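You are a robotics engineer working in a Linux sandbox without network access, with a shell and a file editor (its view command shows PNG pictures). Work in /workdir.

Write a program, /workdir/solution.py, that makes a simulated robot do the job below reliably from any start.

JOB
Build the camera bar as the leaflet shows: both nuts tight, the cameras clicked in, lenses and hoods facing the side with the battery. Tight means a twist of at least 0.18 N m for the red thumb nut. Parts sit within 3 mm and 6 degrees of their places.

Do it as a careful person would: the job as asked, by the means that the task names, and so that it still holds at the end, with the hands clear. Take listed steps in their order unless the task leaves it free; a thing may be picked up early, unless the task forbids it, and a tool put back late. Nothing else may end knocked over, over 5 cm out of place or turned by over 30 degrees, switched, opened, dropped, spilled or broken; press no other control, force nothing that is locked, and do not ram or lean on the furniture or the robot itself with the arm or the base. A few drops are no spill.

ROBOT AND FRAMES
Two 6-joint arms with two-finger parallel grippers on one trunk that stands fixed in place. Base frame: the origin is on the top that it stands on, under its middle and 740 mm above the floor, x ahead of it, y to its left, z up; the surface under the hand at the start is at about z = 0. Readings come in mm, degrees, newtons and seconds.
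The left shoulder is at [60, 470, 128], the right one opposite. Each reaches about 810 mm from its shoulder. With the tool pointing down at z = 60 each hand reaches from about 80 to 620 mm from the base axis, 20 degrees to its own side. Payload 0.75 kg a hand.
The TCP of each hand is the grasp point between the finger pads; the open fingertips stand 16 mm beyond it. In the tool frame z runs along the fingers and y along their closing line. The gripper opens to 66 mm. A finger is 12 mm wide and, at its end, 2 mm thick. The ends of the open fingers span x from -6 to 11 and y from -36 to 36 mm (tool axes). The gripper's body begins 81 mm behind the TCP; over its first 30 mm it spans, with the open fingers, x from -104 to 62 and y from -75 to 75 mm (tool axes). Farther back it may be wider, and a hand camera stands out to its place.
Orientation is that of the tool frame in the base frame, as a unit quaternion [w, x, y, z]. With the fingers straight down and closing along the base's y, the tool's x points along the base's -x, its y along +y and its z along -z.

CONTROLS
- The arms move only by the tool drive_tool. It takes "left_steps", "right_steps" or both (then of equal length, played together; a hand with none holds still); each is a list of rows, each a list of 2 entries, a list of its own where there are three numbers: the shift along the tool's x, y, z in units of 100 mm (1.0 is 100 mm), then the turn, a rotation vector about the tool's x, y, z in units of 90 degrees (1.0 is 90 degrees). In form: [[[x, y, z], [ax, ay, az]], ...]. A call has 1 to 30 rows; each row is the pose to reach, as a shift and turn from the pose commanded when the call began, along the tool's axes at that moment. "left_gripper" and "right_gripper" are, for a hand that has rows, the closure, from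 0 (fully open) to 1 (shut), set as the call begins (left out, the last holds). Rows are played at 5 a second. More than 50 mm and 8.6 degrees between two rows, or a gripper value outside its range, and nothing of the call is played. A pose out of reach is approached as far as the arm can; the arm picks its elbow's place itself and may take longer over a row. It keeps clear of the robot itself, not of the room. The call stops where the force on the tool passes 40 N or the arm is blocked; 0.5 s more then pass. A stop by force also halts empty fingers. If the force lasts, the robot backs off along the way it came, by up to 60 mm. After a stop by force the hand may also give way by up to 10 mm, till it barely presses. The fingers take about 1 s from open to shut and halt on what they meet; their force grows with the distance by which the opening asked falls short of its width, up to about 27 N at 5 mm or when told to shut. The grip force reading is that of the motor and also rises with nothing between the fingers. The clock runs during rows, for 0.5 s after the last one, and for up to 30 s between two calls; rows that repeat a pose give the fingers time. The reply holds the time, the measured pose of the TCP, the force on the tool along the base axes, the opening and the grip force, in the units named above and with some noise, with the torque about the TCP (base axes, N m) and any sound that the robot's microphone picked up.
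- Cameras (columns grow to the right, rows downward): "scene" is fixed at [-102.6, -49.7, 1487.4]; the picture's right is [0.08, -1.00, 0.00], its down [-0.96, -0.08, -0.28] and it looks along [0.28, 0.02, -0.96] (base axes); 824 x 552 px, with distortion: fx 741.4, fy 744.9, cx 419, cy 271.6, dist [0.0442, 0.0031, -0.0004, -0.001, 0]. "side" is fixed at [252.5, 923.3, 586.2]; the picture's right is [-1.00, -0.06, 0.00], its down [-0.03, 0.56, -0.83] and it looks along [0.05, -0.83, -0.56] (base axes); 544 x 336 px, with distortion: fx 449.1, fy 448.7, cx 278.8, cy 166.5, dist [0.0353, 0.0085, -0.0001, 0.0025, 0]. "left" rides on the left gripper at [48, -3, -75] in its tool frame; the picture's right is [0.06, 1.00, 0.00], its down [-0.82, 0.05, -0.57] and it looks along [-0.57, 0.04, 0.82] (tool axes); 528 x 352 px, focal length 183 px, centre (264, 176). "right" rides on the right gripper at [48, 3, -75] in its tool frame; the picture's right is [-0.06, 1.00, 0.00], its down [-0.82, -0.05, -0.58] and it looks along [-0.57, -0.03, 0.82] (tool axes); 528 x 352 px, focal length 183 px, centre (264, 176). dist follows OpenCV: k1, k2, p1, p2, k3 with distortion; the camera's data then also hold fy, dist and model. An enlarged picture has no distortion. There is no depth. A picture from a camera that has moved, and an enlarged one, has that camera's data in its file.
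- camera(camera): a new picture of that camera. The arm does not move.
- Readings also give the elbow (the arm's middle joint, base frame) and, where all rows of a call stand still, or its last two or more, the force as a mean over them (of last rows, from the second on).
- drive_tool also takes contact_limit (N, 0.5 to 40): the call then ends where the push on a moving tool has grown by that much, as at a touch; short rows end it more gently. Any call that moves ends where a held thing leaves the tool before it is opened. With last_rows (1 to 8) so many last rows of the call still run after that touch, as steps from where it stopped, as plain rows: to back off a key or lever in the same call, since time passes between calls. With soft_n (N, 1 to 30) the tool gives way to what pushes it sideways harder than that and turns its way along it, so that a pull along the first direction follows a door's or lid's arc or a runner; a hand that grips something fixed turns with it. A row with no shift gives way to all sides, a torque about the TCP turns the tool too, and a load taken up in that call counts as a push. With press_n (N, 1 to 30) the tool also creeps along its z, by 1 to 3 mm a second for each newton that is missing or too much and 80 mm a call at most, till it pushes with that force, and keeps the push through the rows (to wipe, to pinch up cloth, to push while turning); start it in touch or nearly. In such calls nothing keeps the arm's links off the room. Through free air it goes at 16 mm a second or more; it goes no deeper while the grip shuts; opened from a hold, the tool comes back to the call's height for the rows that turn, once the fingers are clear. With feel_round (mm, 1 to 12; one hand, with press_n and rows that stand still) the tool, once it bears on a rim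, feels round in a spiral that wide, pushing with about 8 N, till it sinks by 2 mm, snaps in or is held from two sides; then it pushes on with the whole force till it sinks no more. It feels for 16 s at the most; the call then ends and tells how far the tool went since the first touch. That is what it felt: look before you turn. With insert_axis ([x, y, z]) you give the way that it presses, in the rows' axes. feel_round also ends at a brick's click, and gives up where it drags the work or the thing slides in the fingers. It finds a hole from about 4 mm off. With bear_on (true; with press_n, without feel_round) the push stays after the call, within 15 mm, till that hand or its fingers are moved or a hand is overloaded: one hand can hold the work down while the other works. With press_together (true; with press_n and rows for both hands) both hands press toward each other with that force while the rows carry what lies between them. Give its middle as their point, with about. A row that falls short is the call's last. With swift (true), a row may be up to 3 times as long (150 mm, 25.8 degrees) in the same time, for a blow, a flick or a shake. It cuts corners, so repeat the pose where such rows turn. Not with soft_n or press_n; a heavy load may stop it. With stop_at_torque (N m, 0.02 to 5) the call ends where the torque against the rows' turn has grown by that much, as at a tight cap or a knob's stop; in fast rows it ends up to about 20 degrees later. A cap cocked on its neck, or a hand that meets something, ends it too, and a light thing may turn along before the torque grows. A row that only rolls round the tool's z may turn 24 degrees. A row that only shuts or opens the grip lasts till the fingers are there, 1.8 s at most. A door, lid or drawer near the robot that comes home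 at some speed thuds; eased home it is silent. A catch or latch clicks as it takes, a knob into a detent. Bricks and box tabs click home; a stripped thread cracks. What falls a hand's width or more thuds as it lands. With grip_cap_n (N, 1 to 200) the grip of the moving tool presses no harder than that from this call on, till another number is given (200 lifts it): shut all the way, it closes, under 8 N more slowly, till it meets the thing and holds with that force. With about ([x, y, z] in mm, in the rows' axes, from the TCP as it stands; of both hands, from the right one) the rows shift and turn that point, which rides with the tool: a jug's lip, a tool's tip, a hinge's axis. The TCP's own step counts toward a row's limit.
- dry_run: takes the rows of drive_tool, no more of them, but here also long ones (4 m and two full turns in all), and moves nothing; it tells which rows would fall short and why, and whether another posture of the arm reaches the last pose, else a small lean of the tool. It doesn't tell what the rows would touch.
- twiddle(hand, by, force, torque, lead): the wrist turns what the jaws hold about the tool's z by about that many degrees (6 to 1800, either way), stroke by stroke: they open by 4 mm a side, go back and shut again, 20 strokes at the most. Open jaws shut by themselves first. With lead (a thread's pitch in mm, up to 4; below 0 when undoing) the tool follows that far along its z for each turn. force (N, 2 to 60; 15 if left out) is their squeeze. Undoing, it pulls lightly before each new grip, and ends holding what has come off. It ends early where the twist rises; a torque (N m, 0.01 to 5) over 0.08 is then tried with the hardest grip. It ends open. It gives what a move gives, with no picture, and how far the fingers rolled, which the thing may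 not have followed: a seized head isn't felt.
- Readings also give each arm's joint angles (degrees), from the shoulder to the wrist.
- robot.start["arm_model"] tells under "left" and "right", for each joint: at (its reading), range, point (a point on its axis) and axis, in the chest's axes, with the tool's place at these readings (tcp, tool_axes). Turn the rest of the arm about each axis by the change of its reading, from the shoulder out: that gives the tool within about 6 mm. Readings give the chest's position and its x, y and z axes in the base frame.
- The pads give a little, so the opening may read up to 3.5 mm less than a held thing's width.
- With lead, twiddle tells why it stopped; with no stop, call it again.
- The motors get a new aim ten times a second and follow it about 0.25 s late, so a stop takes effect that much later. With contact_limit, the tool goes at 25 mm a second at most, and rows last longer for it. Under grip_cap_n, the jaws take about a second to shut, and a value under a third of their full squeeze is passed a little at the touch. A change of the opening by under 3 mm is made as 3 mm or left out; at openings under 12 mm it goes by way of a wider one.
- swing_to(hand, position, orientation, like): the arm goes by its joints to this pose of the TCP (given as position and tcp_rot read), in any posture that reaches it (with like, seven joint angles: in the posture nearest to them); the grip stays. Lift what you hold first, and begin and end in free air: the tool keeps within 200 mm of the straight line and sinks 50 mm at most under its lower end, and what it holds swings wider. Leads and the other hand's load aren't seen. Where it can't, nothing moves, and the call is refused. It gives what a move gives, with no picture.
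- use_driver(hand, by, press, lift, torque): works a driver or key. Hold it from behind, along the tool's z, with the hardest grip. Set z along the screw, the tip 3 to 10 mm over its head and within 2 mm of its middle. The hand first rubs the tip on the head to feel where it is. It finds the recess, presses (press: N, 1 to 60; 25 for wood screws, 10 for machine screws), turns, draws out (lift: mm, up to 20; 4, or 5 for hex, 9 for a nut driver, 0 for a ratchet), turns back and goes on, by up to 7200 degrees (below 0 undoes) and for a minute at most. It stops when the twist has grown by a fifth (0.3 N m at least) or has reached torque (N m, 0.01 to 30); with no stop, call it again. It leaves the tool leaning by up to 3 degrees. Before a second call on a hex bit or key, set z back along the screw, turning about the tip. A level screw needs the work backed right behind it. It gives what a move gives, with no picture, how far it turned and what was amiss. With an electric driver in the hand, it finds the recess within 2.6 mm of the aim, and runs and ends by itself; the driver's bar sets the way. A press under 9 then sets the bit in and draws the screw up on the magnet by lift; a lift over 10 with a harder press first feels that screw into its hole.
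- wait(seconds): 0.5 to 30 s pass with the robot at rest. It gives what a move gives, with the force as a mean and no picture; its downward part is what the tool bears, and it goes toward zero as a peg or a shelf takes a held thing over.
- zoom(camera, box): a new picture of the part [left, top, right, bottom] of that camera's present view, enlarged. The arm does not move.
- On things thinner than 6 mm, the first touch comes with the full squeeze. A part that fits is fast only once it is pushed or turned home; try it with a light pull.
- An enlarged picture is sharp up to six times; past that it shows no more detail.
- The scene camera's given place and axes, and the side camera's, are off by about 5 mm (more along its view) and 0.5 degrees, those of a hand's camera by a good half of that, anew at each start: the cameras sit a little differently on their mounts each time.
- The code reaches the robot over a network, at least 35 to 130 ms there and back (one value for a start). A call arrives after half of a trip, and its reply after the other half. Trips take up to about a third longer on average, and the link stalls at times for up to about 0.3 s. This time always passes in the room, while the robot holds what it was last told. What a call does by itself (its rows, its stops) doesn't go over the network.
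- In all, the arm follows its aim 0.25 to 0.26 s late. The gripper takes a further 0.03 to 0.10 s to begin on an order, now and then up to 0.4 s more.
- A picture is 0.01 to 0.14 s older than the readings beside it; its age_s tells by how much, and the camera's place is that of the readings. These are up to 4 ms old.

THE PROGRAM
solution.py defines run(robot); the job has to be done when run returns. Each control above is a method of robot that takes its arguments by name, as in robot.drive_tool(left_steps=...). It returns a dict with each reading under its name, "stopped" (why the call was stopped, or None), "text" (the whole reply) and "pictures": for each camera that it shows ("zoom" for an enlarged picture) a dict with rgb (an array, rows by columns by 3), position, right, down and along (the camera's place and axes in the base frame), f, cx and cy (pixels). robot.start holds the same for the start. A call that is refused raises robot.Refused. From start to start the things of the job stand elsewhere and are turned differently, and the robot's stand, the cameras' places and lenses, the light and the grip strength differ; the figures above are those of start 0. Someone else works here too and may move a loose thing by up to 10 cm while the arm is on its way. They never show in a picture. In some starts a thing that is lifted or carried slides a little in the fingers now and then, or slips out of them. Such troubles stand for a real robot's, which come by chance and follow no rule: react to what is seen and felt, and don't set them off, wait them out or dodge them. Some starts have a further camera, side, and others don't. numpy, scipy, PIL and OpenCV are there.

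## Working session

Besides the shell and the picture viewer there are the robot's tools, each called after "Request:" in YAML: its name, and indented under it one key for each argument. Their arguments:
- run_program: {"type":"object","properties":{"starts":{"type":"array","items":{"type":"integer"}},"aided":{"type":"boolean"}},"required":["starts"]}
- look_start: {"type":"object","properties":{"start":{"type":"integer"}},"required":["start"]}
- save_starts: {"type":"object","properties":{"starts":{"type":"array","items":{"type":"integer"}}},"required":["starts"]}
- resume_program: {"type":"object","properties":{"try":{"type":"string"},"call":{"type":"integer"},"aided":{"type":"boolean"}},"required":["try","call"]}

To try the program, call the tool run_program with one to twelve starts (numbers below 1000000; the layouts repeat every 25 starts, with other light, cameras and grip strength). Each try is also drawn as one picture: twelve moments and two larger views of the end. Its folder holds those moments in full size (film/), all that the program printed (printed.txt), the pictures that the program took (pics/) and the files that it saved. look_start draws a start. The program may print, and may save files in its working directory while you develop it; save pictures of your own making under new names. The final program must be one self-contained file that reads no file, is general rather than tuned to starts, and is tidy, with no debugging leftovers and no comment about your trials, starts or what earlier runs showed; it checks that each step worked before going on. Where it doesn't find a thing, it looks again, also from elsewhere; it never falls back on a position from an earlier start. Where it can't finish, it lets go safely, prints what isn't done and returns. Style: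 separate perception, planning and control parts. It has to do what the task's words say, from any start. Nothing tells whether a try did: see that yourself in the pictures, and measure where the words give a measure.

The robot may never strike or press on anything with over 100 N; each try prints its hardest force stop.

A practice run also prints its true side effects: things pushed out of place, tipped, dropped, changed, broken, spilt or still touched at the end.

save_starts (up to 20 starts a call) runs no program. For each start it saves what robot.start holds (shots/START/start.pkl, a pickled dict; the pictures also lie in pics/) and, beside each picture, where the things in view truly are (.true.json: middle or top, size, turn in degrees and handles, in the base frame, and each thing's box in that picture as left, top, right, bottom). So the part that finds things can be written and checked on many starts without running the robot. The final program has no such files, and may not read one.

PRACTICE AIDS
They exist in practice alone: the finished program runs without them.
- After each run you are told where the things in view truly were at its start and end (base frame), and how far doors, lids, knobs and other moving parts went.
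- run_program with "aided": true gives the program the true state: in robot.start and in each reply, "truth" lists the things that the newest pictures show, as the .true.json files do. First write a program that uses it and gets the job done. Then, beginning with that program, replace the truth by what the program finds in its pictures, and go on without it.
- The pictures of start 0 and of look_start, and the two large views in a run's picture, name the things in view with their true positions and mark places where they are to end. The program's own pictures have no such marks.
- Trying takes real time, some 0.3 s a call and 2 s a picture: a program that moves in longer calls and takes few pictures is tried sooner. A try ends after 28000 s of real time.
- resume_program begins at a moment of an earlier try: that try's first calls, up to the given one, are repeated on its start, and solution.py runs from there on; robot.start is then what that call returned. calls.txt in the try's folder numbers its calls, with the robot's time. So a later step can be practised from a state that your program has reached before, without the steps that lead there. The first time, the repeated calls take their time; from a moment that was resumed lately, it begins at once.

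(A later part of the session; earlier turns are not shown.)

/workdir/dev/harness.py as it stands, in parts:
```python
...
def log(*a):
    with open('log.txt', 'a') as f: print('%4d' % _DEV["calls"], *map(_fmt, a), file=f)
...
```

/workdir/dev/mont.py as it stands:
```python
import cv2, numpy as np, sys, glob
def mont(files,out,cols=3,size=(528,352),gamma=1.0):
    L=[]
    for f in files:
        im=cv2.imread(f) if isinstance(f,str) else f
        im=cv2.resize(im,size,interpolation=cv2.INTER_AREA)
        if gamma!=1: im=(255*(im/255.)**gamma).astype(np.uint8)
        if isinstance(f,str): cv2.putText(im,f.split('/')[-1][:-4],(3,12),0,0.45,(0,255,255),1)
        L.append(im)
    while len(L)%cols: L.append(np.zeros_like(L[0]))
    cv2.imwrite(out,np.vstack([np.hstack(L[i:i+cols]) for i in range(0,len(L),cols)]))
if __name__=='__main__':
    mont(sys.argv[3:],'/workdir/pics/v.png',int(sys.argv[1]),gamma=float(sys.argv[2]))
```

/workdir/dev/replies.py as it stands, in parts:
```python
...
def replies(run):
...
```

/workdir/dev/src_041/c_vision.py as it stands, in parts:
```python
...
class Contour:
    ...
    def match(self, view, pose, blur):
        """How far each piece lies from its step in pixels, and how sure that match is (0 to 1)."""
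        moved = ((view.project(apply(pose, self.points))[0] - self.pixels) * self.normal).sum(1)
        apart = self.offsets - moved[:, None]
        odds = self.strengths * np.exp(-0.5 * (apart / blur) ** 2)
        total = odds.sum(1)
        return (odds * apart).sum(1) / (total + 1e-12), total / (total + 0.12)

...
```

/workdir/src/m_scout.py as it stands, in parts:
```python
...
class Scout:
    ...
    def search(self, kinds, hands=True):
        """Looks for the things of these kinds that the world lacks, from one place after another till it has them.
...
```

```bash
cd /workdir && cat src/m_scout.py
```

```text
# ======================================================================================
# CONTROL: looking, to keep the world up to date
# ======================================================================================

class Scout:
    """Moves the cameras about, and enters what they show in the world and in the calibration."""

    STANDING = np.diag([2.0, 2.0, 0.8, 0.3, 0.3, 1.0]) ** 2
    SLIDING = np.diag([0.5, 0.5, 0.1, 0.15, 0.15, 0.4]) ** 2

    def __init__(self, world, calibration, eyes, mover):
        self.world, self.calibration, self.eyes, self.mover = world, calibration, eyes, mover
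        self.arms = mover.arms

    def calibrate(self):
        """Lets all cameras see the foot, and begins again if it has been moved meanwhile."""
        for _ in range(4):
            self.world.clear()
            self.search([FOOT], hands=False)
            if not self.world.of(FOOT):
                raise Failure("the foot is not to be found")
            foot = self.world.foot
            view = self.eyes.close("scene", apply(foot.pose, FOOT.shape.points), 30)
            before = Fit([view], FOOT.shape, foot.pose, np.diag([5, 5, 10, 0.7, 0.7, 2]) ** 2)
            self.calibration.begin(foot.pose)
            self.calibration.add(view, before.pose, before.information)
            seen = [self.sight_foot(arm) for arm in self.arms.values()]
            self.clear_view()
            later = self.eyes.close("scene", apply(foot.pose, FOOT.shape.points), 30)
            later.pose = view.pose
            after = Fit([later], FOOT.shape, before.pose, np.diag([5, 5, 0.5, 0.1, 0.1, 2]) ** 2)
            log("calibration", seen, before.score, after.score, gap_between(before.pose, after.pose), self.calibration.values)  # DEV
            if all(seen) and after.score > 0.8 * before.score and np.less(gap_between(before.pose, after.pose), (1.0, 0.5)).all():
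                self.world.clear()
                self.world.add(FOOT, self.calibration.foot())
                self.mover.margins = dict.fromkeys(HANDS, 0.0)
                return
        raise Failure("the cameras could not be calibrated on the foot")

    def sight_foot(self, arm, count=9):
        """Looks at the foot from postures that differ as much as they can; tells whether enough of them saw it."""
        self.mover.park(self.mover.other(arm))
        groups = [vantages(self.mover.router(arm), arm.mount, self.world.foot.middle, distances, 20, 65)
                  for distances in ((240, 360), (360, 600))]
        choices, far = np.vstack(groups), np.repeat([0, 1], [len(group) for group in groups])
        novelty, good = np.full(len(choices), 90.0), 0
        for _ in range(2 * count):
            index = self.mover.go_near(arm, choices, -60 * novelty + 1e4 * far * (good < 2))
            if index is None:
                break
            novelty = np.minimum(novelty, np.linalg.norm((choices - choices[index]) * (1, 1.5, 1.5, 0.6, 1, 0.3), axis=1))
            wide, foot = self.eyes.wide(arm.hand), self.calibration.foot()
            doubt = self.calibration.foot_doubt(wide)
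            rough = Fit.anywhere(wide, FOOT.shape, foot, doubt, count=12)
            close = self.eyes.close(arm.hand, apply(rough.pose, FOOT.shape.points))
            fit = Fit([close], FOOT.shape, foot, doubt, start=rough.pose)
            log("  foot", rough.score, fit.score, fit.seen, twist_between(foot, fit.pose))  # DEV
            keep_picture(close, [(FOOT.shape, fit.pose)], "cal")  # DEV
            if fit.score > 0.55 and fit.seen > 50:
                self.calibration.add(close, fit.pose, fit.information)
                good += 1
                if good == count:
                    break
        return good >= count - 3

    def clear_view(self):
        for arm in self.arms.values():
            self.mover.park(arm)

    def search(self, kinds, hands=True):
        """Looks for the things of these kinds that the world lacks, from one place after another till it has them.

        Things that have been lost may lie anyhow; the more views fail to show them, the less clear they need be.
        """
        self.clear_view()
        scene, lost, surveys = self.eyes.table(), self.world.surveyed, []
        if lost:
            self.review(scene)
        elif self.take_from(self.survey(scene, 0), kinds, 0.76):
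            return
        for count, view in enumerate(itertools.chain([scene], self.hand_views() if hands else ())):
            surveys.append(self.survey(view, 2 if lost else 1))
            least = max(0.84 - 0.03 * count, 0.62) if lost else 0.76
            if any(self.take_from(survey, kinds, least) for survey in surveys):
                return
        self.world.doubted.clear()

    def survey(self, view, effort):
        return Survey(view, self.world.level_at, self.world.doubt_at, effort)

    def review(self, view):
        """Follows the build in the scene camera's view, and forgets the things that have left their places."""
        world, survey = self.world, self.survey(view, 0)
        shape, around = world.shape_of(world.built), view.around(world.foot.middle, 330, 1.4)
        for spread in (3, 15, 50):
            fit = Fit.anywhere(around, shape, world.foot.levelled, np.diag([spread, spread, 1, 0.2, 0.2, spread / 4]) ** 2)
            log("  review build", fit.score, twist_between(world.foot.pose, fit.pose))  # DEV
            if fit.score > 0.5:
                world.move(world.built, fit.pose)
                break
        for step in world.exposed:
            log("  review built", step.kind.name, survey.examine(step.kind, step.thing.pose)[0], Fit([view.around(step.thing.middle, 70, 0.6)], step.kind.shape, step.thing.pose, self.STANDING, world.shapes_near(step.thing.middle, step.thing)).score)  # DEV
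        for thing in world.built:
            survey.take(thing.kind, thing.pose)
        for thing in set(world.loose(*PARTS)) - {arm.thing for arm in self.arms.values()}:
            mark = survey.examine(thing.kind, thing.levelled)[0]
            log("  review", thing.kind.name, mark)  # DEV
            if mark is not None and mark < 0.5:
                world.lose(thing)

    def hand_views(self):
        """Views from the hands all over the table, beginning near where things were missed."""
        points = list(itertools.product((330, 130, 520), (-480, -300, -100, 100, 300, 480)))
        misses = [place[:2] for kind, place in self.world.missed.items() if self.world.lacking([kind])]
        for x, y in sorted(points, key=lambda point: min((np.hypot(*(point - place)) for place in misses), default=0)):
            arm = self.arms["left" if y > 0 else "right"]
            self.mover.park(self.mover.other(arm))
            choices = vantages(self.mover.router(arm), arm.mount, np.array([x, y, 0.0]), (330, 420), 25)
            if self.mover.go_near(arm, choices, 2000 * arm.kinematics.forward(choices)[:, 2, 2]) is not None:
                yield self.eyes.wide(arm.hand)

    def take_from(self, survey, kinds, least):
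        """Enters the missing things that earn a least mark in a survey; tells whether all are known now."""
        world = self.world
        for thing in world.things:
            survey.take(thing.kind, thing.pose)
        if survey.view.camera == "scene" and not world.of(LEAFLET):
            world.side = max(world.side, survey.right_edge())
            world.add(LEAFLET, survey.leaflet())
        for group in ([FOOT, TRAY], PARTS):
            for kind, pose in survey.find(world.lacking(kind for kind in group if kind in kinds), least):
                thing = world.add(kind, pose)
                thing.familiar = not survey.effort
                if kind is UPRIGHT and pose[2, 2] > 0.99 and not any(t.kind is HOLDER for t in world.near(pose[:3, 3], 0)):
                    world.add(HOLDER, pose)
                if survey.effort < 2:
                    thing.vote(votes_in(survey.plain, kind, pose) * {CAMERA: 1.0, HOOD: 0.5}.get(kind, 0.0))
        world.surveyed = world.surveyed or kinds != [FOOT]
        return not world.lacking(kind for kind in kinds if kind is not TRAY)

    def inspect(self, arm, thing):
        """Finds a loose thing, and those round it, from where the hand stands."""
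        kind, guess, wide = thing.kind, thing.levelled, self.eyes.wide(arm.hand)
        others = self.world.shapes_near(thing.middle, thing, *self.world.of(TRAY))
        close = self.eyes.close(arm.hand, apply(guess, kind.shape.points), 18 if thing.familiar else 35)
        views = [wide.around(thing.middle, np.linalg.norm(kind.size) + 30, 0.6), close]
        lie, level = Lie(views, kind, guess, thing.level is not None, others), self.world.level_under(thing)
        log("  inspect", kind.name, lie.fit.score, lie.fit.seen, twist_between(guess, lie.fit.pose))  # DEV
        if lie.fit.score < 0.65 or not thing.familiar:
            lie.reconsider(level)
        keep_picture(close, [(kind.shape, lie.fit.pose)], "see")  # DEV
        if not lie.convinces(thing.familiar) or self.world.overlaps(thing, lie.fit.pose):
            self.world.forget(thing)
            raise Mishap(f"the {kind.name} is not where it was")
        for holder in self.world.of(HOLDER) if kind is UPRIGHT and lie.fit.pose[2, 2] > 0.99 else ():
            if np.linalg.norm(holder.pose[:3, 3] - thing.pose[:3, 3]) < 20:
                holder.pose = lie.fit.pose
        thing.found_at(lie.fit.pose, level if lie.flat else None)
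        thing.vote(votes_in(close, kind, thing.pose, others) * (0.4 if kind is HOOD else 1.0))
        for other in set(self.world.near(thing.middle, 70)) & set(self.world.loose(TRAY, *PARTS)) - {thing}:
            fit = Fit([wide], other.kind.shape, other.levelled, Lie.FLAT / 2, self.world.shapes_near(other.middle, other))
            log("   neighbour", other.kind.name, fit.score, fit.seen, twist_between(other.pose, fit.pose))  # DEV
            if fit.score > 0.55 and fit.seen > 8:
                other.pose = fit.pose

    def find_held(self, arm, views):
        """Finds how the held thing sits in the hand; tells whether it has slid far."""
        thing, tool = arm.thing, views[0].tool
        guess, others = tool @ inverse(arm.grasp.pose), self.world.shapes_near(thing.middle, thing)
        fit = fit_pinched(views, thing.kind, guess, tool @ shift(*PINCH), others)
        log("  held", fit.score, fit.seen, twist_between(inverse(tool) @ guess, inverse(tool) @ fit.pose))  # DEV
        if not shows(views[-1], thing.kind, fit):
            keep_picture(views[-1], [(thing.kind.shape, fit.pose)], "lost")  # DEV
            raise Mishap(f"the {thing.kind.name} is not where the hand should have it")
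        thing.pose = fit.pose
        arm.grasp = Grasp(inverse(thing.pose) @ tool, arm.grasp.width)
        return not np.less(gap_between(guess, fit.pose), (12, 14)).all()

    def check_held(self, arm):
        """Looks at the held thing; tells the turn by which it has been taken for one of its lookalikes."""
        arm.thing.pose = arm.pose @ inverse(arm.grasp.pose)
        views = [self.eyes.wide(arm.hand), self.eyes.close(arm.hand, apply(arm.thing.pose, arm.thing.kind.shape.points))]
        self.find_held(arm, views)
        keep_picture(views[-1], [(arm.thing.kind.shape, arm.thing.pose)], "held")  # DEV
        return self.vote_held(arm, views[-1], arm.thing.pose)

    @staticmethod
    def vote_held(arm, view, pose):
        alike = arm.thing.vote(votes_in(view, arm.thing.kind, pose))
        arm.grasp.pose = inverse(alike) @ arm.grasp.pose
        return alike

    def show(self, arm):
        """Holds a thing up to the scene camera, a few times if need be, to see which way round it is."""
        thing = arm.thing
        for _ in range(3):
            choices = showings(self.mover.router(arm), thing, arm.grasp, self.eyes.outlook("scene"))
            heights, strides = arm.kinematics.forward(choices)[:, 2, 3], Router.stride(choices, arm.joints)
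            if self.mover.go_near(arm, choices, 2.0 * heights - 2.0 * np.minimum(strides, 200)) is None:
                break
            view = self.eyes.close("scene", apply(thing.pose, thing.kind.shape.points), 30)
            view.blockers = [(finger_shape(arm.opening), arm.pose)]
            fit = Fit.closely([view.around(thing.middle, 80, 0.7), view], thing.kind.shape, thing.pose, np.diag([5, 5, 4, 1, 1, 1]) ** 2)
            log("  shown", fit.score, twist_between(thing.pose, fit.pose))  # DEV
            keep_picture(view, [(thing.kind.shape, fit.pose)], "show")  # DEV
            self.vote_held(arm, view, fit.pose)
            if len(thing.options) == 1:
                break

    def find_build(self, views):
        """Finds the build, and then its bar and its foot apart, as the uprights have some play between them."""
        world = self.world
        others = world.shapes_near(world.foot.middle, *world.built, *world.of(TRAY, LEAFLET), within=280)
        fit = Fit.closely(views, world.shape_of(world.built), world.foot.levelled, self.STANDING, others)
        log("  build", fit.score, fit.seen, twist_between(world.foot.pose, fit.pose))  # DEV
        if fit.score < 0.45:
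            keep_picture(views[0], [(world.shape_of(world.built), fit.pose)], "lost")  # DEV
            raise Mishap("the foot is not where it was")
        world.move(world.built, fit.pose)
        bar = [thing for thing in world.built if thing.kind in (RAIL, NUT, CRADLE, CAMERA, HOOD)]
        if bar:
            self.refine(views, bar)
            self.refine(views, [thing for thing in world.built if thing.kind in (FOOT, RECORDER, BATTERY)])

    def refine(self, views, things):
        """Follows things that may have slid a little together."""
        others = self.world.shapes_near(things[0].middle, *things, within=230)
        fit = Fit(views, self.world.shape_of(things), things[0].pose, self.SLIDING, others, (4, 3, 2))
        log("  refine", things[0].kind.name, len(things), fit.score, fit.seen, twist_between(things[0].pose, fit.pose))  # DEV
        if fit.score > 0.5:
            self.world.move(things, fit.pose)

    def site_views(self, arm, step):
        """A wide view, and close ones of where a step's part meets what carries it."""
        place = self.world.place_of(step)
        points = [[(x, 0, z) for z in (0, 45)] for x in STUD_X] if step.kind is RAIL else [
            [(x, y, z) for x in step.kind.size[0] / 2 * np.array([-1, 1]) for y in step.kind.size[1] / 2 * np.array([-1, 1])
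             for z in (0, step.depth + 30)]]
        return [self.eyes.wide(arm.hand)] + [self.eyes.close(arm.hand, apply(place, group)) for group in points]

    def take_aim(self, arm, step):
        """Finds the held part and what will carry it in the same pictures; tells the tool's pose that brings it in."""
        thing, views = arm.thing, self.site_views(arm, step)
        if self.find_held(arm, views):
            raise Mishap(f"the {thing.kind.name} has slid in the hand")
        self.find_build(views)
        for carrier in step.carriers:
            self.refine(views, [carrier.thing])
        keep_picture(views[-1], [(thing.kind.shape, thing.pose), (self.world.shape_of(self.world.built), self.world.foot.pose)], "aim")  # DEV
        return thing.kind.alike(self.world.place_of(step) @ step.entry, thing.pose) @ arm.grasp.pose

    def find_at_place(self, arm, step, thing):
        """Finds a part that has been let go at its place; tells the twist by which it is off, in the place's axes."""
        views = self.site_views(arm, step)
        self.find_build(views)
        place = thing.kind.alike(self.world.place_of(step), thing.pose)
        others = self.world.shapes_near(thing.middle, thing)
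        fits = [Fit.closely(views, thing.kind.shape, guess, np.diag([1.5, 1.5, 3.0, 2.0, 2.0, 2.0]) ** 2, others)
                for guess in (place, nudged(place, twist_between(place, thing.pose) * 0.6))]
        fit = max(fits, key=lambda fit: fit.score)
        off = twist_between(np.eye(4), inverse(place) @ fit.pose)
        log("  seat", fit.score, fit.seen, off)  # DEV
        keep_picture(views[-1], [(thing.kind.shape, fit.pose), (self.world.shape_of(self.world.built), self.world.foot.pose)], "seat")  # DEV
        if not shows(views[-1], thing.kind, fit):
            self.world.forget(thing)
            raise Mishap(f"the {thing.kind.name} is not at its place")
        thing.pose, thing.level = fit.pose, None
        return off
```

```bash
cd /workdir && sed -n 177,320p runs/041_start30/log.txt | grep -v "settle\|refine\|label\|lenses" | cut -c1-150; ls runs/041_start30/dbg | grep "^0[23]" | tr '\n' ' '
```

```text
 209 == checkpoint nut sim 337 s, real 415 s, cpu 40 s
 209   plan nut [439.49 -130.55 7.51] right cost 0.1 last tilt 5/4 end [359 6 126] w 25.5
 209   plan nut [321.4 241.89 11.5] left cost 0.1 last tilt 4/4 end [359 6 126] w 25.5
 209   travel left [-37 2 111 -6 67 -79] 3
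 213   inspect nut 0.65 54.57 [0.36 -1.17 0.38 0.15 -0.18 0.35]
 213   reconsidered True 0.65 10.66 0.63 9.65 [0 -0 1]
 213   reconsidered False 0.65 10.66 0.67 10.96 [0.18 0.19 0.96]
 213   ends 0.64 0.53 -1.87 -5.60
 213    neighbour recorder 0.71 9.05 [0.38 -1.31 -0.02 0 -0.02 0.35]
 213    neighbour tray 0.79 80.08 [-0.2 -1.13 -1.41 -0.17 0.06 -0.04]
 213    neighbour battery 0.77 14.27 [1.19 -0.59 0.12 -0.01 -0.08 -0.64]
 213   plan nut [321.74 240.7 11.88] left cost 0.2 last tilt 4/4 end [359 6 126] w 25.5
 216   inspect nut 0.63 54.39 [-0.11 0.42 1.35 0.05 0.06 0.91]
 216   reconsidered True 0.63 9.53 0.63 9.41 [-0 0 1]
 216   reconsidered False 0.63 9.53 0.62 9.85 [0.09 -0.04 0.99]
 216   ends 0.63 0.53 -1.25 -3.63
 216    neighbour recorder 0.71 10.60 [0.28 0.68 0.1 0 -0.03 0.01]
 216    neighbour tray 0.56 60.71 [1.79 -1.36 1.16 -0.15 -0.01 0.55]
 216    neighbour battery 0.77 15.76 [-0.03 0.61 0.17 -0.01 -0.02 0.1]
 220   grip 23.20 25.50 [0.26 -0.5 0.66 -0.32 -0.18 0.28]
 223   held 0.70 49.60 [0.49 0.21 -0.41 -0.4 -0.59 -0.23]
 223   travel left [-59 42 37 5 98 125] 3
 226 == checkpoint over nut sim 378 s, real 468 s, cpu 52 s
 228   held 0.75 51.41 [0.69 -0.08 -0.6 0.4 1.6 -0.06]
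 228   build 0.84 212.22 [0.95 0.11 1.04 -0.1 -0.16 0.04]
 228   line up 1.34 1.71
 233   landed [0 0] [0.04 -0.22 0.78] [7.1 -12 5.9]
 234   landed [0 0] [1.43 -1.24 0.5] [4.4 -7.6 17.9]
 238   landed [-0.4 0] [0.39 0.57 0.66] [7.5 -12 6]
 239   landed [-0.4 0] [0.5 -0.18 0.66] [-3.1 5.5 7]
 241   landed [-0.8 0.4] [-0.66 0.39 0.77] [7.6 -11.5 5.8]
 242   landed [-0.8 0.4] [0.39 -0.38 0.6] [-1.7 3.6 9.2]
 245   landed [-1.2 0.4] [-0.96 0.8 0.94] [7.8 -11.8 6.2]
 246   landed [-1.2 0.4] [0.09 -0.07 0.41] [2.2 -3.2 14.2]
 253   landed [-1.2 0.8] [-1.39 1.36 0.75] [8.3 -10.7 5.2]
 254   landed [-1.2 0.8] [-0.74 0.51 0.53] [2.4 -1.5 15.2]
 256   landed [-1.2 -1.2] [-1.45 -0.96 0.99] [8 -13.2 5.9]
 257   landed [-1.2 -1.2] [-0.57 -1.65 0.72] [4.8 -5.2 17.7]
 261   landed [0.8 1.6] [1.12 2.92 0.76] [7.3 -12.7 5.2]
 262   landed [0.8 1.6] [1.84 1.42 0.66] [3.7 -5.4 17.8]
 265   held 0.76 51.70 [0.01 -0.09 -0.07 0.37 0.13 -0.17]
 265   build 0.82 202.99 [-0.19 0.12 -0.39 -0.41 0.01 0]
 265   line up 1.70 0.54
 269   landed [0 0] [-0.13 0.19 1.54] [8.3 -11.4 6.2]
 270   landed [0 0] [0.69 -0.93 1.29] [-5.2 6.8 8.3]
 272   landed [-0.4 0.4] [-0.77 0.33 1.64] [7.1 -11.4 4.9]
 273   landed [-0.4 0.4] [0.7 0.08 1.23] [1.3 -3.1 15.9]
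 281   landed [-1.2 0.4] [-0.75 1.67 1.53] [6.9 -10.6 5.5]
 282   landed [-1.2 0.4] [-0.45 1.53 1.28] [1.5 -1.1 14.8]
 287   landed [-1.2 -0.4] [-2.06 0.96 1.73] [7.6 -11.9 5.1]
 288   landed [-1.2 -0.4] [-0.74 0.35 1.28] [-6.1 9.7 7.7]
 291   landed [-1.2 -1.2] [-1.04 -0.38 1.43] [7.4 -11.2 5.4]
 292   landed [-1.2 -1.2] [-0.58 -0.64 1.19] [3.3 -4 17.5]
 297   landed [1.6 1.2] [0.16 1.25 1.59] [6.3 -8.8 2.2]
 298   landed [1.6 1.2] [1.34 1.43 1.51] [-3.6 6.5 10.1]
 300   landed [-2 -0.8] [-2.37 -0.23 1.61] [7.6 -10.4 5.2]
 301   landed [-2 -0.8] [-2.15 -0.67 1.38] [0.1 -1.2 14.8]
 304   held 0.74 51.84 [0.09 0.16 -0.02 0.23 -0.01 -0.22]
 304   build 0.84 203.31 [0.19 0.39 -0.12 0.25 -0.07 -0.09]
 304   line up 1.06 0.32
 308   landed [0 0] [0.4 1.15 1.45] [8.1 -11.2 6.8]
 309   landed [0 0] [0.58 0.84 1.31] [0.6 1.8 12.5]
 311   landed [-0.4 -0.8] [-1.83 0.13 1.51] [7.5 -11.5 4.6]
 312   landed [-0.4 -0.8] [-0.33 -0.26 1.22] [-3.9 4.6 11.6]
 314   landed [0.8 -1.2] [0.47 -0.09 1.28] [8.2 -11.9 5.7]
 315   landed [0.8 -1.2] [1.75 -1.01 1.07] [3.5 -5.5 19.3]
 323   landed [-1.2 0.8] [-1.09 1.42 1.37] [8.1 -11.2 3.7]
 324   landed [-1.2 0.8] [0.3 0.4 1.32] [-1.6 0.3 12.9]
 326   landed [-1.6 0.4] [-2.38 0.83 1.55] [4.9 -6.7 1.4]
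 327   landed [-1.6 0.4] [-0.96 0.3 1.29] [-6 7.9 8.5]
 329   landed [-0.4 -1.6] [-1.02 -1.47 1.39] [8.1 -10.8 5.9]
 330   landed [-0.4 -1.6] [0.2 -2.46 1.19] [2.3 -4.4 18.5]
 332   landed [-1.6 -1.2] [-2.4 -0.78 1.49] [6.6 -11.6 5.2]
 333   landed [-1.6 -1.2] [-1.46 -1.16 1.42] [-5.1 7.3 9]
 334 MISHAP the nut does not go in 
 335   travel left [-8 -5 35 0 30 0] 2
 346   review build 0.78 [-1.28 0.66 1.35 0.1 0.36 -0.27]
 346   review camera 0.98
0204_aim.jpg 0209_seat.jpg 0213_see.jpg 0216_see.jpg 0223_held.jpg 0228_aim.jpg 0265_aim.jpg 0304_aim.jpg 0350_aim.jpg 0353_aim.jpg 0382_aim.jpg 
```

```bash
cd /workdir && python3 dev/mont.py 3 2 runs/041_start30/dbg/0228_aim.jpg runs/041_start30/dbg/0265_aim.jpg runs/041_start30/dbg/0304_aim.jpg runs/041_start30/dbg/0350_aim.jpg $(ls runs/041_start30/dbg/088*_aim.jpg | head -1) $(ls runs/041_start30/dbg/102*_aim.jpg | head -1); sed -n 919,1035p runs/041_start30/log.txt | grep -v "settle\|label\|lenses\|turned" | cut -c1-130 | tail -62
```

```text
 883   refine foot 1 0.77 177.70 [0.01 0 0.02 -0.03 -0.09 0.02]
 883   refine upright 1 0.29 0.98 [0.43 -0.24 0 0.04 0.08 -0]
 883   line up 1.03 0.35
 885   landed [0 0] [0.49 -0.48 1.13] [7.6 -10.7 5]
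 886   landed [0 0] [1.38 -1.27 0.72] [6.1 -7.3 16.8]
 888   landed [-0.4 0] [0 -0.29 1.09] [7.2 -11.3 6.5]
 889   landed [-0.4 0] [0.75 -1.16 0.76] [1.5 -2.9 14.5]
 891   landed [-0.4 0.4] [-0.3 0.29 1.03] [7.4 -10.3 6.9]
 892   landed [-0.4 0.4] [-0.06 -0.99 0.81] [-1.4 3.8 9.9]
 895   landed [-0.4 0.8] [-0.32 0.77 0.98] [7.7 -10.7 6.1]
 896   landed [-0.4 0.8] [0.36 -0.2 0.75] [3.1 -2.2 13.8]
 898   landed [-0.8 0.8] [-0.31 0.42 0.65] [7.7 -10.5 4.9]
 899   landed [-0.8 0.8] [0.3 -0.43 0.69] [2.7 -2.9 13.4]
 901   landed [-0.8 1.2] [-0.59 1.22 0.75] [8.4 -10.1 5]
 902   landed [-0.8 1.2] [0.08 0.69 0.73] [0.5 0.2 11.3]
 905   landed [-1.6 0.4] [-1.22 0.35 0.73] [9 -10.3 6.2]
 906   landed [-1.6 0.4] [0.06 -0.87 0.73] [4 -4.2 15.2]
 909   held 0.73 45.82 [-0.09 0.03 -0.16 -0.2 -0.69 -0.18]
 909   build 0.77 239.66 [0 -0.02 0.13 -0.01 -0.01 0.05]
 909   refine rail 1 0.79 69.39 [0.06 -0.05 -0.01 -0 -0.03 0.07]
 909   refine foot 1 0.76 170.65 [-0.01 0.06 0.02 -0.04 -0.04 -0.01]
 909   refine upright 1 0.00 0.00 [0 0 0 0 0 0]
 909   line up 0.82 0.68
 915   landed [0 0] [0.78 -0.32 0.99] [8 -11.9 5.4]
 916   landed [0 0] [-0.64 0.18 1.02] [-3.8 6.1 -4.1]
 918   landed [0.8 -0.4] [0.61 -1.16 1.11] [2.9 -3.8 -0.6]
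 919   landed [0.8 -0.4] [0.26 -1.21 -7.14] [-2.8 2.5 5.1]
 922   drawn back 0 [0.13 -0 0.52 -0.09 -0.14 0.09]
 924   build 0.82 339.47 [-0.2 -0.3 -0 0.29 0.15 -0.18]
 924   refine rail 1 0.84 89.54 [-0.09 -0.07 -0.02 -0.04 -0.15 -0.12]
 924   refine foot 1 0.82 247.88 [0.06 0.04 0.03 -0.1 -0.1 0.09]
 924   seat 0.74 46.18 [0.72 0.7 7.44 0.87 -0.09 1.49]
 924   stroke left 33 [-57.04 42.27 39.9 0.05 95.12 -160]
 924   travel left [-57 44 30 0 103 -160] 2
 929   build 0.79 341.27 [0.01 -0.45 0.06 -0.22 -0.01 -0.02]
 929   refine rail 2 0.76 160.15 [0.02 -0.1 -0.01 0.04 -0.55 -0.05]
 929   refine foot 1 0.84 180.97 [0.02 -0.03 -0.01 0.01 -0.14 0]
 989     ! drive_tool stopped in row 18 (left hand): the torque grew by the amount asked; the commanded pose is now the measured o
1006   twists [0 0.21 0.23 0.15 0 0.11 0.23 0.2 0.31 0.24 0.34 0.37]
1008 == checkpoint nut sim 1972 s, real 2190 s, cpu 124 s
1008   plan nut [439.49 -130.55 7.51] right cost 0.0 last tilt 0/0 end [352 -108 127] w 25.5
1008   travel left [-8 -5 35 0 30 0] 2
1010   travel right [41 32 67 0 81 71] 2
1014   inspect nut 0.68 52.43 [0.61 -0.58 0.33 -0.18 -0.12 0.23]
1014    neighbour tray 0.69 32.45 [-0.5 0.03 -0.01 -0.07 -0.01 -0.38]
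1014   plan nut [440.09 -131.11 7.83] right cost 0.1 last tilt 0/0 end [352 -108 127] w 25.5
1017   inspect nut 0.66 51.81 [-0.08 0.05 0.81 -0.1 -0.1 2.26]
1017    neighbour tray 0.66 36.00 [-0.56 0.33 0.1 0.08 0 -0.17]
1020   grip 24.80 25.50 [-0.63 0.29 -0.55 -0.04 0.09 0.12]
1023   held 0.67 45.52 [0.18 1.03 -0.34 0.28 1.59 -0.25]
1023   travel right [51 19 75 -1 84 25] 3
1025 == checkpoint over nut sim 2005 s, real 2218 s, cpu 129 s
1027   held 0.73 44.35 [-0 0.03 0.15 -0.18 -0.04 -0.19]
1027   build 0.78 276.72 [0.42 -0.22 -1.2 -0.87 0.13 0.12]
1027   refine rail 2 0.80 102.67 [-0.18 0.02 -0.02 0.12 0.29 0.11]
1027   refine foot 1 0.79 159.56 [-0.04 -0.1 0.11 0.22 0.18 -0]
1027   refine upright 1 0.53 7.11 [0.35 -0.58 0 0.08 0.04 0.03]
1027   line up 2.79 0.51
1030   held 0.73 45.32 [0.09 -0.02 -0.17 0.06 0.17 -0.18]
1030   build 0.79 277.52 [0.09 0.1 -0.04 0.02 0.01 0]
1030   refine rail 2 0.80 106.77 [-0.08 0.04 -0.01 0.04 0.15 0.05]
1030   refine foot 1 0.77 163.60 [-0 -0.03 0.08 0.1 0.08 -0.02]
```

View /workdir/pics/v.png

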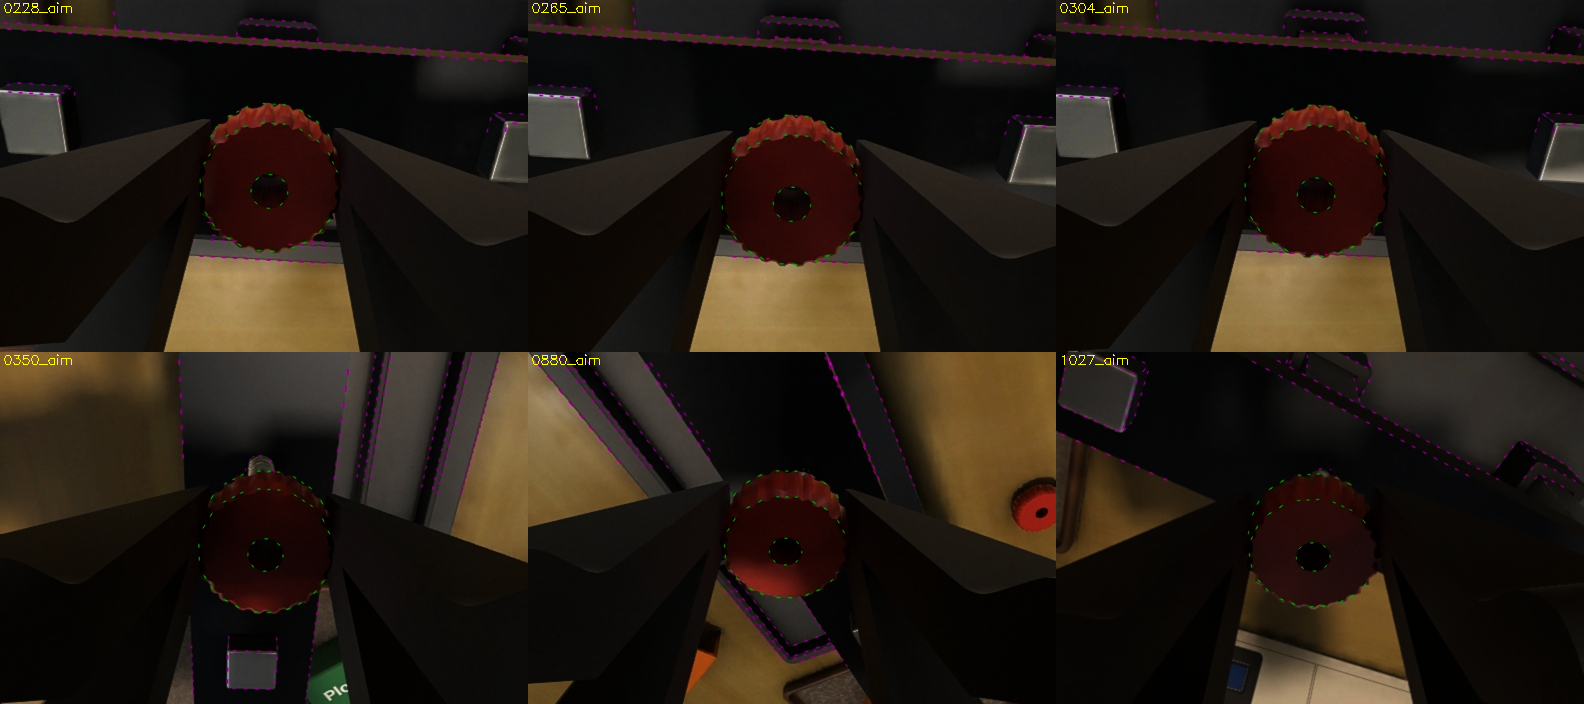

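```bash
cd /workdir && cat > /tmp/p.py <<'E'
import re,glob,numpy as np,collections,sys
S=collections.defaultdict(list)
for d in sorted(sum([glob.glob(p) for p in sys.argv[1:]],[])):
    L=open(d+'/log.txt').read().split('\n'); kind=None; n=0; last=None; seen=None
    for l in L:
        m=re.search(r'checkpoint over (\w+)',l)
        if m: kind=m.group(1); n=0
        m=re.search(r'refine upright 1 (\S+) (\S+)',l)
        if m: seen=float(m.group(2))
        m=re.search(r'landed \[(.*?)\] \[(.*?)\]',l)
        if m:
            a=m.group(1); v=np.array(m.group(2).split(),float)
            if a!=last or n==0: n+=1
            last=a
            if v[2]<-3:
                S[kind].append((n,v[:2],d[5:],seen)); n=0; last=None
        if 'does not go in' in l: S[kind].append((99,np.zeros(2),d[5:],seen)); n=0
for k,v in S.items():
    print(k,len(v),sorted(collections.Counter(x[0] for x in v).items()))
print([(x[0],x[3]) for x in S['nut']])
E
python3 /tmp/p.py 'runs/041*' 'runs/039*' 'runs/034*' 'runs/038*'; grep -n "^UPRIGHT\|^NUT\|^RAIL\|def upright\|def nut\|def rail" -A 9 src/b_parts.py | sed -n 1,75p | cut -c1-170; grep -l feel_round dev/*.py dev/*/* 2>/dev/null | head
```

```text
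upright 58 [(1, 58)]
rail 28 [(1, 28)]
nut 65 [(1, 41), (2, 10), (4, 1), (7, 1), (9, 1), (10, 1), (13, 1), (99, 9)]
cradle 83 [(1, 64), (2, 6), (3, 2), (4, 4), (5, 1), (6, 1), (9, 1), (12, 1), (99, 3)]
camera 75 [(1, 75)]
hood 75 [(1, 67), (2, 4), (3, 1), (5, 1), (18, 1), (99, 1)]
recorder 23 [(1, 21), (3, 1), (99, 1)]
battery 28 [(1, 28)]
[(1, 4.65), (2, 0.0), (1, 6.43), (1, 6.73), (1, 2.54), (2, 0.0), (1, 0.0), (1, 9.98), (1, 0.82), (10, 0.0), (1, 0.0), (1, 4.44), (1, 6.89), (1, 6.31), (1, 0.0), (1, 0.0), (1, 0.0), (1, 5.21), (2, 5.25), (99, 2.74), (99, 7.12), (1, 5.92), (1, 3.77), (2, 0.0), (1, 0.88), (7, 1.0), (1, 5.4), (99, 0.0), (1, 0.0), (2, 4.04), (13, 12.3), (1, 1.5), (1, 0.0), (1, 0.0), (1, 8.31), (2, 0.0), (1, 0.0), (1, 3.67), (1, 0.0), (1, 0.96), (1, 9.27), (99, 1.0), (1, 0.0), (1, 2.44), (1, 4.43), (1, 10.02), (99, 0.78), (99, 0.0), (99, 0.0), (99, 0.95), (99, 7.21), (9, 0.0), (1, 5.42), (1, 0.0), (1, 1.0), (2, 0.0), (1, 9.18), (2, 5.72), (2, 2.77), (1, 1.0), (4, 0.0), (1, 0.0), (2, 5.11), (1, 2.46), (1, 0.0)]
18:def rail_shape():
19-    shape = Shape().box((-134, -18, 0), (134, 18, 12), corner=4)
20-    for x in PEG_X:
21-        shape.box((x - 6.9, -6.9, 12), (x + 6.9, 6.9, 21), radius=0.3)
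22-    for x in STUD_X:
23-        shape.ring(np.array([x, 0, 12.0]), 3.4, inward=True, count=8).ring(np.array([x, 0, 0.0]), 3.4, -Z, True, count=8)
24-    return shape
25-
26-
27:def nut_shape():
28-    shape = Shape().rod(0, 0, 12.9, 6, 14).rod(0, 0, 7.5, 0, 6, weight=0.5)
29-    shape.ring(15 * Z, 12.05, weight=0.6).ring(6 * Z, 12.85, -Z, weight=0.6).ring(0 * Z, 7.5, -Z, weight=0.5)
30-    return shape.ring(15 * Z, 3.2, inward=True, count=8, weight=2).ring(0 * Z, 3.2, -Z, True, count=8, weight=2)
31-
32-
33-def cradle_shape():
34-    shape = Shape().outline((-29.4, -17.4, 0), (29.4, 17.4, 20), radius=0.3, corner=2.2)
35-    for low, high in (((26.8, -16.8, 0), (28.8, 16.8, 20)), ((-28.8, 14.75, 0), (28.8, 16.8, 20)),
36-                      ((7.45, -16.8, 0), (28.8, 16.8, 11)), ((-28.8, 7.45, 0), (28.8, 16.8, 11))):
--
108:RAIL_Y, STUD_X, PEG_X, TRAY_FLOOR = 36.0, (-56.0, 56.0), (-110.0, 0.0, 110.0), 4.0
109-LENSES = ((-7.0, 36.0, 10.0), (13.0, 44.0, 5.5), (13.0, 30.0, 5.5))
110-HALF_TURN = [np.eye(4), turn(2, 180)]
111-QUARTER_TURNS = [turn(2, angle) for angle in (0, 90, 180, 270)]
112-LYING = {"up": np.eye(4), "front": turn(0, 90), "back": turn(0, -90), "over": turn(0, 180),
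113-         "left": turn(1, -90), "right": turn(1, 90)}
114-
115-# Redness, blueness, their spread, and by how much a thing of the colour is at least lighter than what is round it.
116-COLOURS = {"grey": (0.0, 0.0, 0.13, -9), "dark": (0.0, 0.02, 0.13, -9), "white": (0.0, 0.0, 0.11, 0.35),
117-           "metal": (0.0, 0.03, 0.11, 0.3), "cork": (0.1, -0.17, 0.13, -9), "orange": (0.52, -0.68, 0.24, -9),
--
175:UPRIGHT = Kind("upright", stud_shape().box((-10, -10, 0), (10, 10, 100), radius=0.3), "metal", 2, QUARTER_TURNS,
176-               ["up", "front"], [((-10, -10, 0), (10, 10, 100)), ((-3, -3, 100), (3, 3, 126))])
177:RAIL = Kind("rail", rail_shape(), "dark", 1, HALF_TURN, ["up", "front", "over"],
178-            [((-134, -18, 0), (134, 18, 12)), *(((x - 7, -7, 12), (x + 7, 7, 21)) for x in PEG_X)])
179:NUT = Kind("nut", nut_shape(), "red", 2, [turn(2, angle) for angle in range(0, 360, 15)], ["up", "over", "front"],
180-           Boxes.join(*(Boxes.between(((-12.6, -5.3, 0), (12.6, 5.3, 15))).at(turn(2, a)) for a in (0, 45, 90, 135))))
181-CRADLE = Kind("cradle", cradle_shape(), "dark", 3, HALF_TURN, ["up", "over", "front", "left"])
182-CAMERA = Kind("camera", camera_shape(False), "white", 3, [np.eye(4)], ["front", "up", "left"], lookalikes=(0, 1, 2),
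183-              spots=[((x, -14, z), -Y) for x, z, _ in LENSES], usual=3)
184-HOOD = Kind("hood", hood_shape(), "orange", 3, [np.eye(4)], ["up", "over", "back", "front", "left", "right"],
185-            lookalikes=(2,), spots=[((x, -24.75, 8), -Y) for x in (-12, 0, 12)])
186-BATTERY = Kind("battery", Shape().box((-50, -14, 0), (50, 14, 64), radius=4.8), "blue", 1, [np.eye(4)],
187-               ["up", "front", "back", "left"], lookalikes=(2,), spots=[((x, 14, 40), Y) for x in (-25, 0, 25)])
188-RECORDER = Kind("recorder", Shape().box((-45, -25, 0), (45, 25, 28), radius=2.5), "green", 1, HALF_TURN,
dev/s2.py
```

```bash
cd /workdir && cat > /tmp/p.py <<'E'
import re,glob,numpy as np,collections,sys
from scipy.spatial.transform import Rotation as R
for want in ('nut','cradle','hood'):
  print(want)
  for d in sorted(sum([glob.glob(p) for p in sys.argv[1:]],[])):
    L=open(d+'/log.txt').read().split('\n'); kind=None; tries=[]; hand=None
    rep=open(d+'/replies.txt').read().split('\n'); calls={}
    for a,b in zip(rep,rep[1:]):
        m=re.match(r'(\d+) drive_tool',a)
        if m: calls[int(m.group(1))]=b
    for l in L:
        m=re.search(r'checkpoint over (\w+)',l)
        if m: kind=m.group(1); tries=[]
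        m=re.search(r'travel (\w+)',l)
        if m: hand=m.group(1)
        m=re.search(r'(\d+)\s+landed \[(.*?)\] \[(.*?)\]',l)
        done=False
        if m and kind==want:
            v=np.array(m.group(3).split(),float); tries.append(v); call=int(m.group(1)); done=v[2]<-3
        if kind==want and 'does not go in' in l: done=True
        if done:
            fails=[t for t in tries if t[2]>-0.8]
            if len(fails)>1 and call in calls:
                q=np.array(re.search(hand+r'_tcp_rot: \[(.*?)\]',calls[call]).group(1).split(','),float)
                M=R.from_quat(np.roll(q,-1)).as_matrix(); y=M[:2,1]/np.linalg.norm(M[:2,1]); x=np.array([-y[1],y[0]])
                if x@M[:2,0]<0: x=-x
                ok=tries[-1][2]<-3
                print(f"  {d[5:]:12s} {call:5d} n={len(tries):2d} z0={fails[0][2]:5.1f} zmed={np.median([t[2] for t in fails]):5.1f} lean={np.degrees(np.arccos(-M[2,2])):3.0f}", f"in at x={tries[-1][:2]@x:5.1f} y={tries[-1][:2]@y:5.1f} first x={tries[0][:2]@x:5.1f} y={tries[0][:2]@y:5.1f}" if ok else "FAIL")
            tries=[]
E
python3 /tmp/p.py 'runs/041*' 'runs/039*' 'runs/034*' 'runs/038*'
```

```text
nut
  034_start1     355 n= 3 z0=  0.9 zmed=  1.0 lean=  8 in at x= -0.4 y= -0.2 first x=  0.8 y=  0.9
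  034_start10    302 n= 4 z0=  0.2 zmed= -0.1 lean=  5 in at x=  1.5 y= -1.0 first x=  2.5 y= -2.1
  034_start11    260 n= 3 z0=  1.2 zmed=  1.0 lean=  9 in at x=  0.9 y= -0.3 first x= -1.7 y=  1.2
  034_start11    400 n= 5 z0=  0.2 zmed=  0.1 lean=  4 in at x=  0.6 y= -0.3 first x=  1.5 y= -0.3
  034_start25    486 n=30 z0= -0.2 zmed= -0.2 lean= 21 in at x=  1.2 y=  0.0 first x=  0.6 y=  0.0
  039_start2     213 n= 3 z0=  0.4 zmed= -0.0 lean=  7 in at x=  0.3 y=  0.3 first x= -0.0 y= -0.4
  039_start2     461 n=42 z0=  0.5 zmed=  0.5 lean=  1 FAIL
  039_start2     580 n=42 z0=  0.8 zmed=  0.4 lean=  2 FAIL
  039_start25    346 n= 3 z0= -0.2 zmed= -0.3 lean= 15 in at x= -1.4 y=  0.8 first x=  0.3 y=  0.7
  039_start31    332 n=15 z0=  1.1 zmed= -0.3 lean=  2 in at x=  0.6 y= -0.4 first x=  0.6 y= -0.2
  039_start33    539 n=42 z0=  2.2 zmed=  2.1 lean= 11 FAIL
  039_start35    241 n= 3 z0= -0.2 zmed=  0.0 lean=  6 in at x= -0.1 y= -0.1 first x= -0.5 y=  0.2
  039_start35    403 n=26 z0=  0.1 zmed= -0.5 lean=  9 in at x=  1.9 y= -0.7 first x=  0.4 y= -0.9
  039_start8     266 n= 4 z0=  1.4 zmed=  1.4 lean=  2 in at x=  0.7 y=  0.0 first x= -0.3 y= -0.1
  041_start26    397 n=42 z0=  1.1 zmed=  0.9 lean=  7 FAIL
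  041_start28    446 n= 4 z0=  0.5 zmed=  0.2 lean=  7 in at x=  0.2 y= -0.7 first x= -2.4 y= -0.4
  041_start30    333 n=42 z0=  0.8 zmed=  1.3 lean=  3 FAIL
  041_start30    441 n=42 z0=  2.0 zmed=  1.3 lean=  7 FAIL
  041_start30    607 n=42 z0=  1.0 zmed=  1.0 lean=  9 FAIL
  041_start30    729 n=42 z0=  0.7 zmed=  0.8 lean=  7 FAIL
  041_start30    861 n=42 z0=  0.7 zmed=  0.7 lean=  6 FAIL
  041_start30    919 n=18 z0=  1.1 zmed=  0.8 lean=  9 in at x= -0.8 y=  1.0 first x= -0.1 y=  0.7
  041_start30   1041 n= 4 z0=  0.8 zmed=  0.6 lean=  3 in at x=  0.3 y= -0.2 first x= -1.3 y=  1.1
  041_start32    287 n= 3 z0=  0.9 zmed=  0.9 lean=  1 in at x= -0.8 y= -0.4 first x=  1.6 y=  0.1
  041_start35    273 n= 4 z0= -0.7 zmed= -0.7 lean=  4 in at x=  1.4 y= -1.1 first x= -0.0 y=  0.2
  041_start35    387 n= 3 z0=  1.3 zmed=  1.0 lean= 12 in at x=  1.5 y= -0.5 first x=  0.6 y=  0.3
  041_start50    415 n= 8 z0= -0.8 zmed=  0.1 lean= 14 in at x=  1.1 y= -0.5 first x= -0.0 y=  0.4
  041_start59    446 n= 4 z0=  1.4 zmed=  1.3 lean=  3 in at x=  1.1 y=  0.3 first x= -0.4 y= -0.4
cradle
  034_start12    487 n=10 z0= -0.4 zmed= -0.4 lean= 34 in at x= -0.4 y= -1.6 first x= -0.1 y=  0.3
  034_start25    761 n= 7 z0= -0.3 zmed= -0.6 lean=  9 in at x= -2.1 y=  0.2 first x=  0.6 y= -0.8
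  034_start8     603 n=13 z0=  0.4 zmed= -0.0 lean=  9 in at x= -2.1 y=  1.1 first x= -0.1 y= -1.1
  034_start9     512 n= 4 z0= -0.1 zmed= -0.2 lean= 18 in at x= -1.7 y= -0.5 first x=  0.0 y=  1.5
  039_start25    534 n= 6 z0=  1.8 zmed=  1.2 lean=  9 in at x= -2.0 y= -0.1 first x=  0.4 y=  1.5
  039_start37    506 n= 8 z0=  0.2 zmed=  0.2 lean= 34 in at x=  1.4 y=  2.5 first x= -0.0 y= -0.7
  039_start37    586 n=18 z0= -0.8 zmed= -0.7 lean=  9 in at x=  1.9 y=  1.1 first x=  1.0 y= -0.0
  039_start37    717 n=42 z0=  0.2 zmed=  0.2 lean= 16 FAIL
  039_start37    846 n=42 z0= -0.1 zmed=  0.0 lean= 19 FAIL
  039_start8     577 n= 6 z0=  0.3 zmed= -0.0 lean=  9 in at x= -2.1 y= -0.3 first x= -0.3 y=  0.7
  039_start9     646 n=42 z0= -0.7 zmed=  0.1 lean= 18 FAIL
  039_start9     788 n=40 z0=  0.1 zmed= -0.6 lean= 17 in at x= -1.3 y= -0.4 first x=  0.4 y= -0.5
  041_start26    786 n= 3 z0= -0.5 zmed= -0.4 lean=  4 in at x=  1.3 y=  0.2 first x= -1.0 y= -0.3
  041_start30   1186 n= 8 z0= -0.7 zmed=  0.8 lean=  3 in at x=  0.7 y=  0.9 first x=  0.3 y= -0.2
  041_start32    533 n= 3 z0= -0.1 zmed= -0.1 lean= 11 in at x= -0.9 y=  1.1 first x= -0.8 y= -1.2
  041_start32    568 n= 4 z0= -0.2 zmed= -0.4 lean=  3 in at x= -0.6 y=  0.9 first x= -1.5 y= -1.4
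  041_start50    653 n= 8 z0=  0.5 zmed=  0.4 lean= 34 in at x=  1.5 y= -0.6 first x=  1.0 y=  0.0
hood
  034_start25   1499 n=42 z0= -0.7 zmed=  2.7 lean= 46 FAIL
  034_start8     863 n=10 z0= -0.6 zmed= -0.6 lean= 11 in at x=  0.1 y=  1.0 first x= -0.6 y=  0.5
  034_start8     903 n= 3 z0=  3.8 zmed=  2.0 lean=  1 in at x= -0.4 y= -1.3 first x= -0.2 y=  0.7
  039_start25    823 n= 3 z0= -0.2 zmed= -0.2 lean= 14 in at x= -1.4 y=  0.8 first x=  1.1 y= -1.3
```

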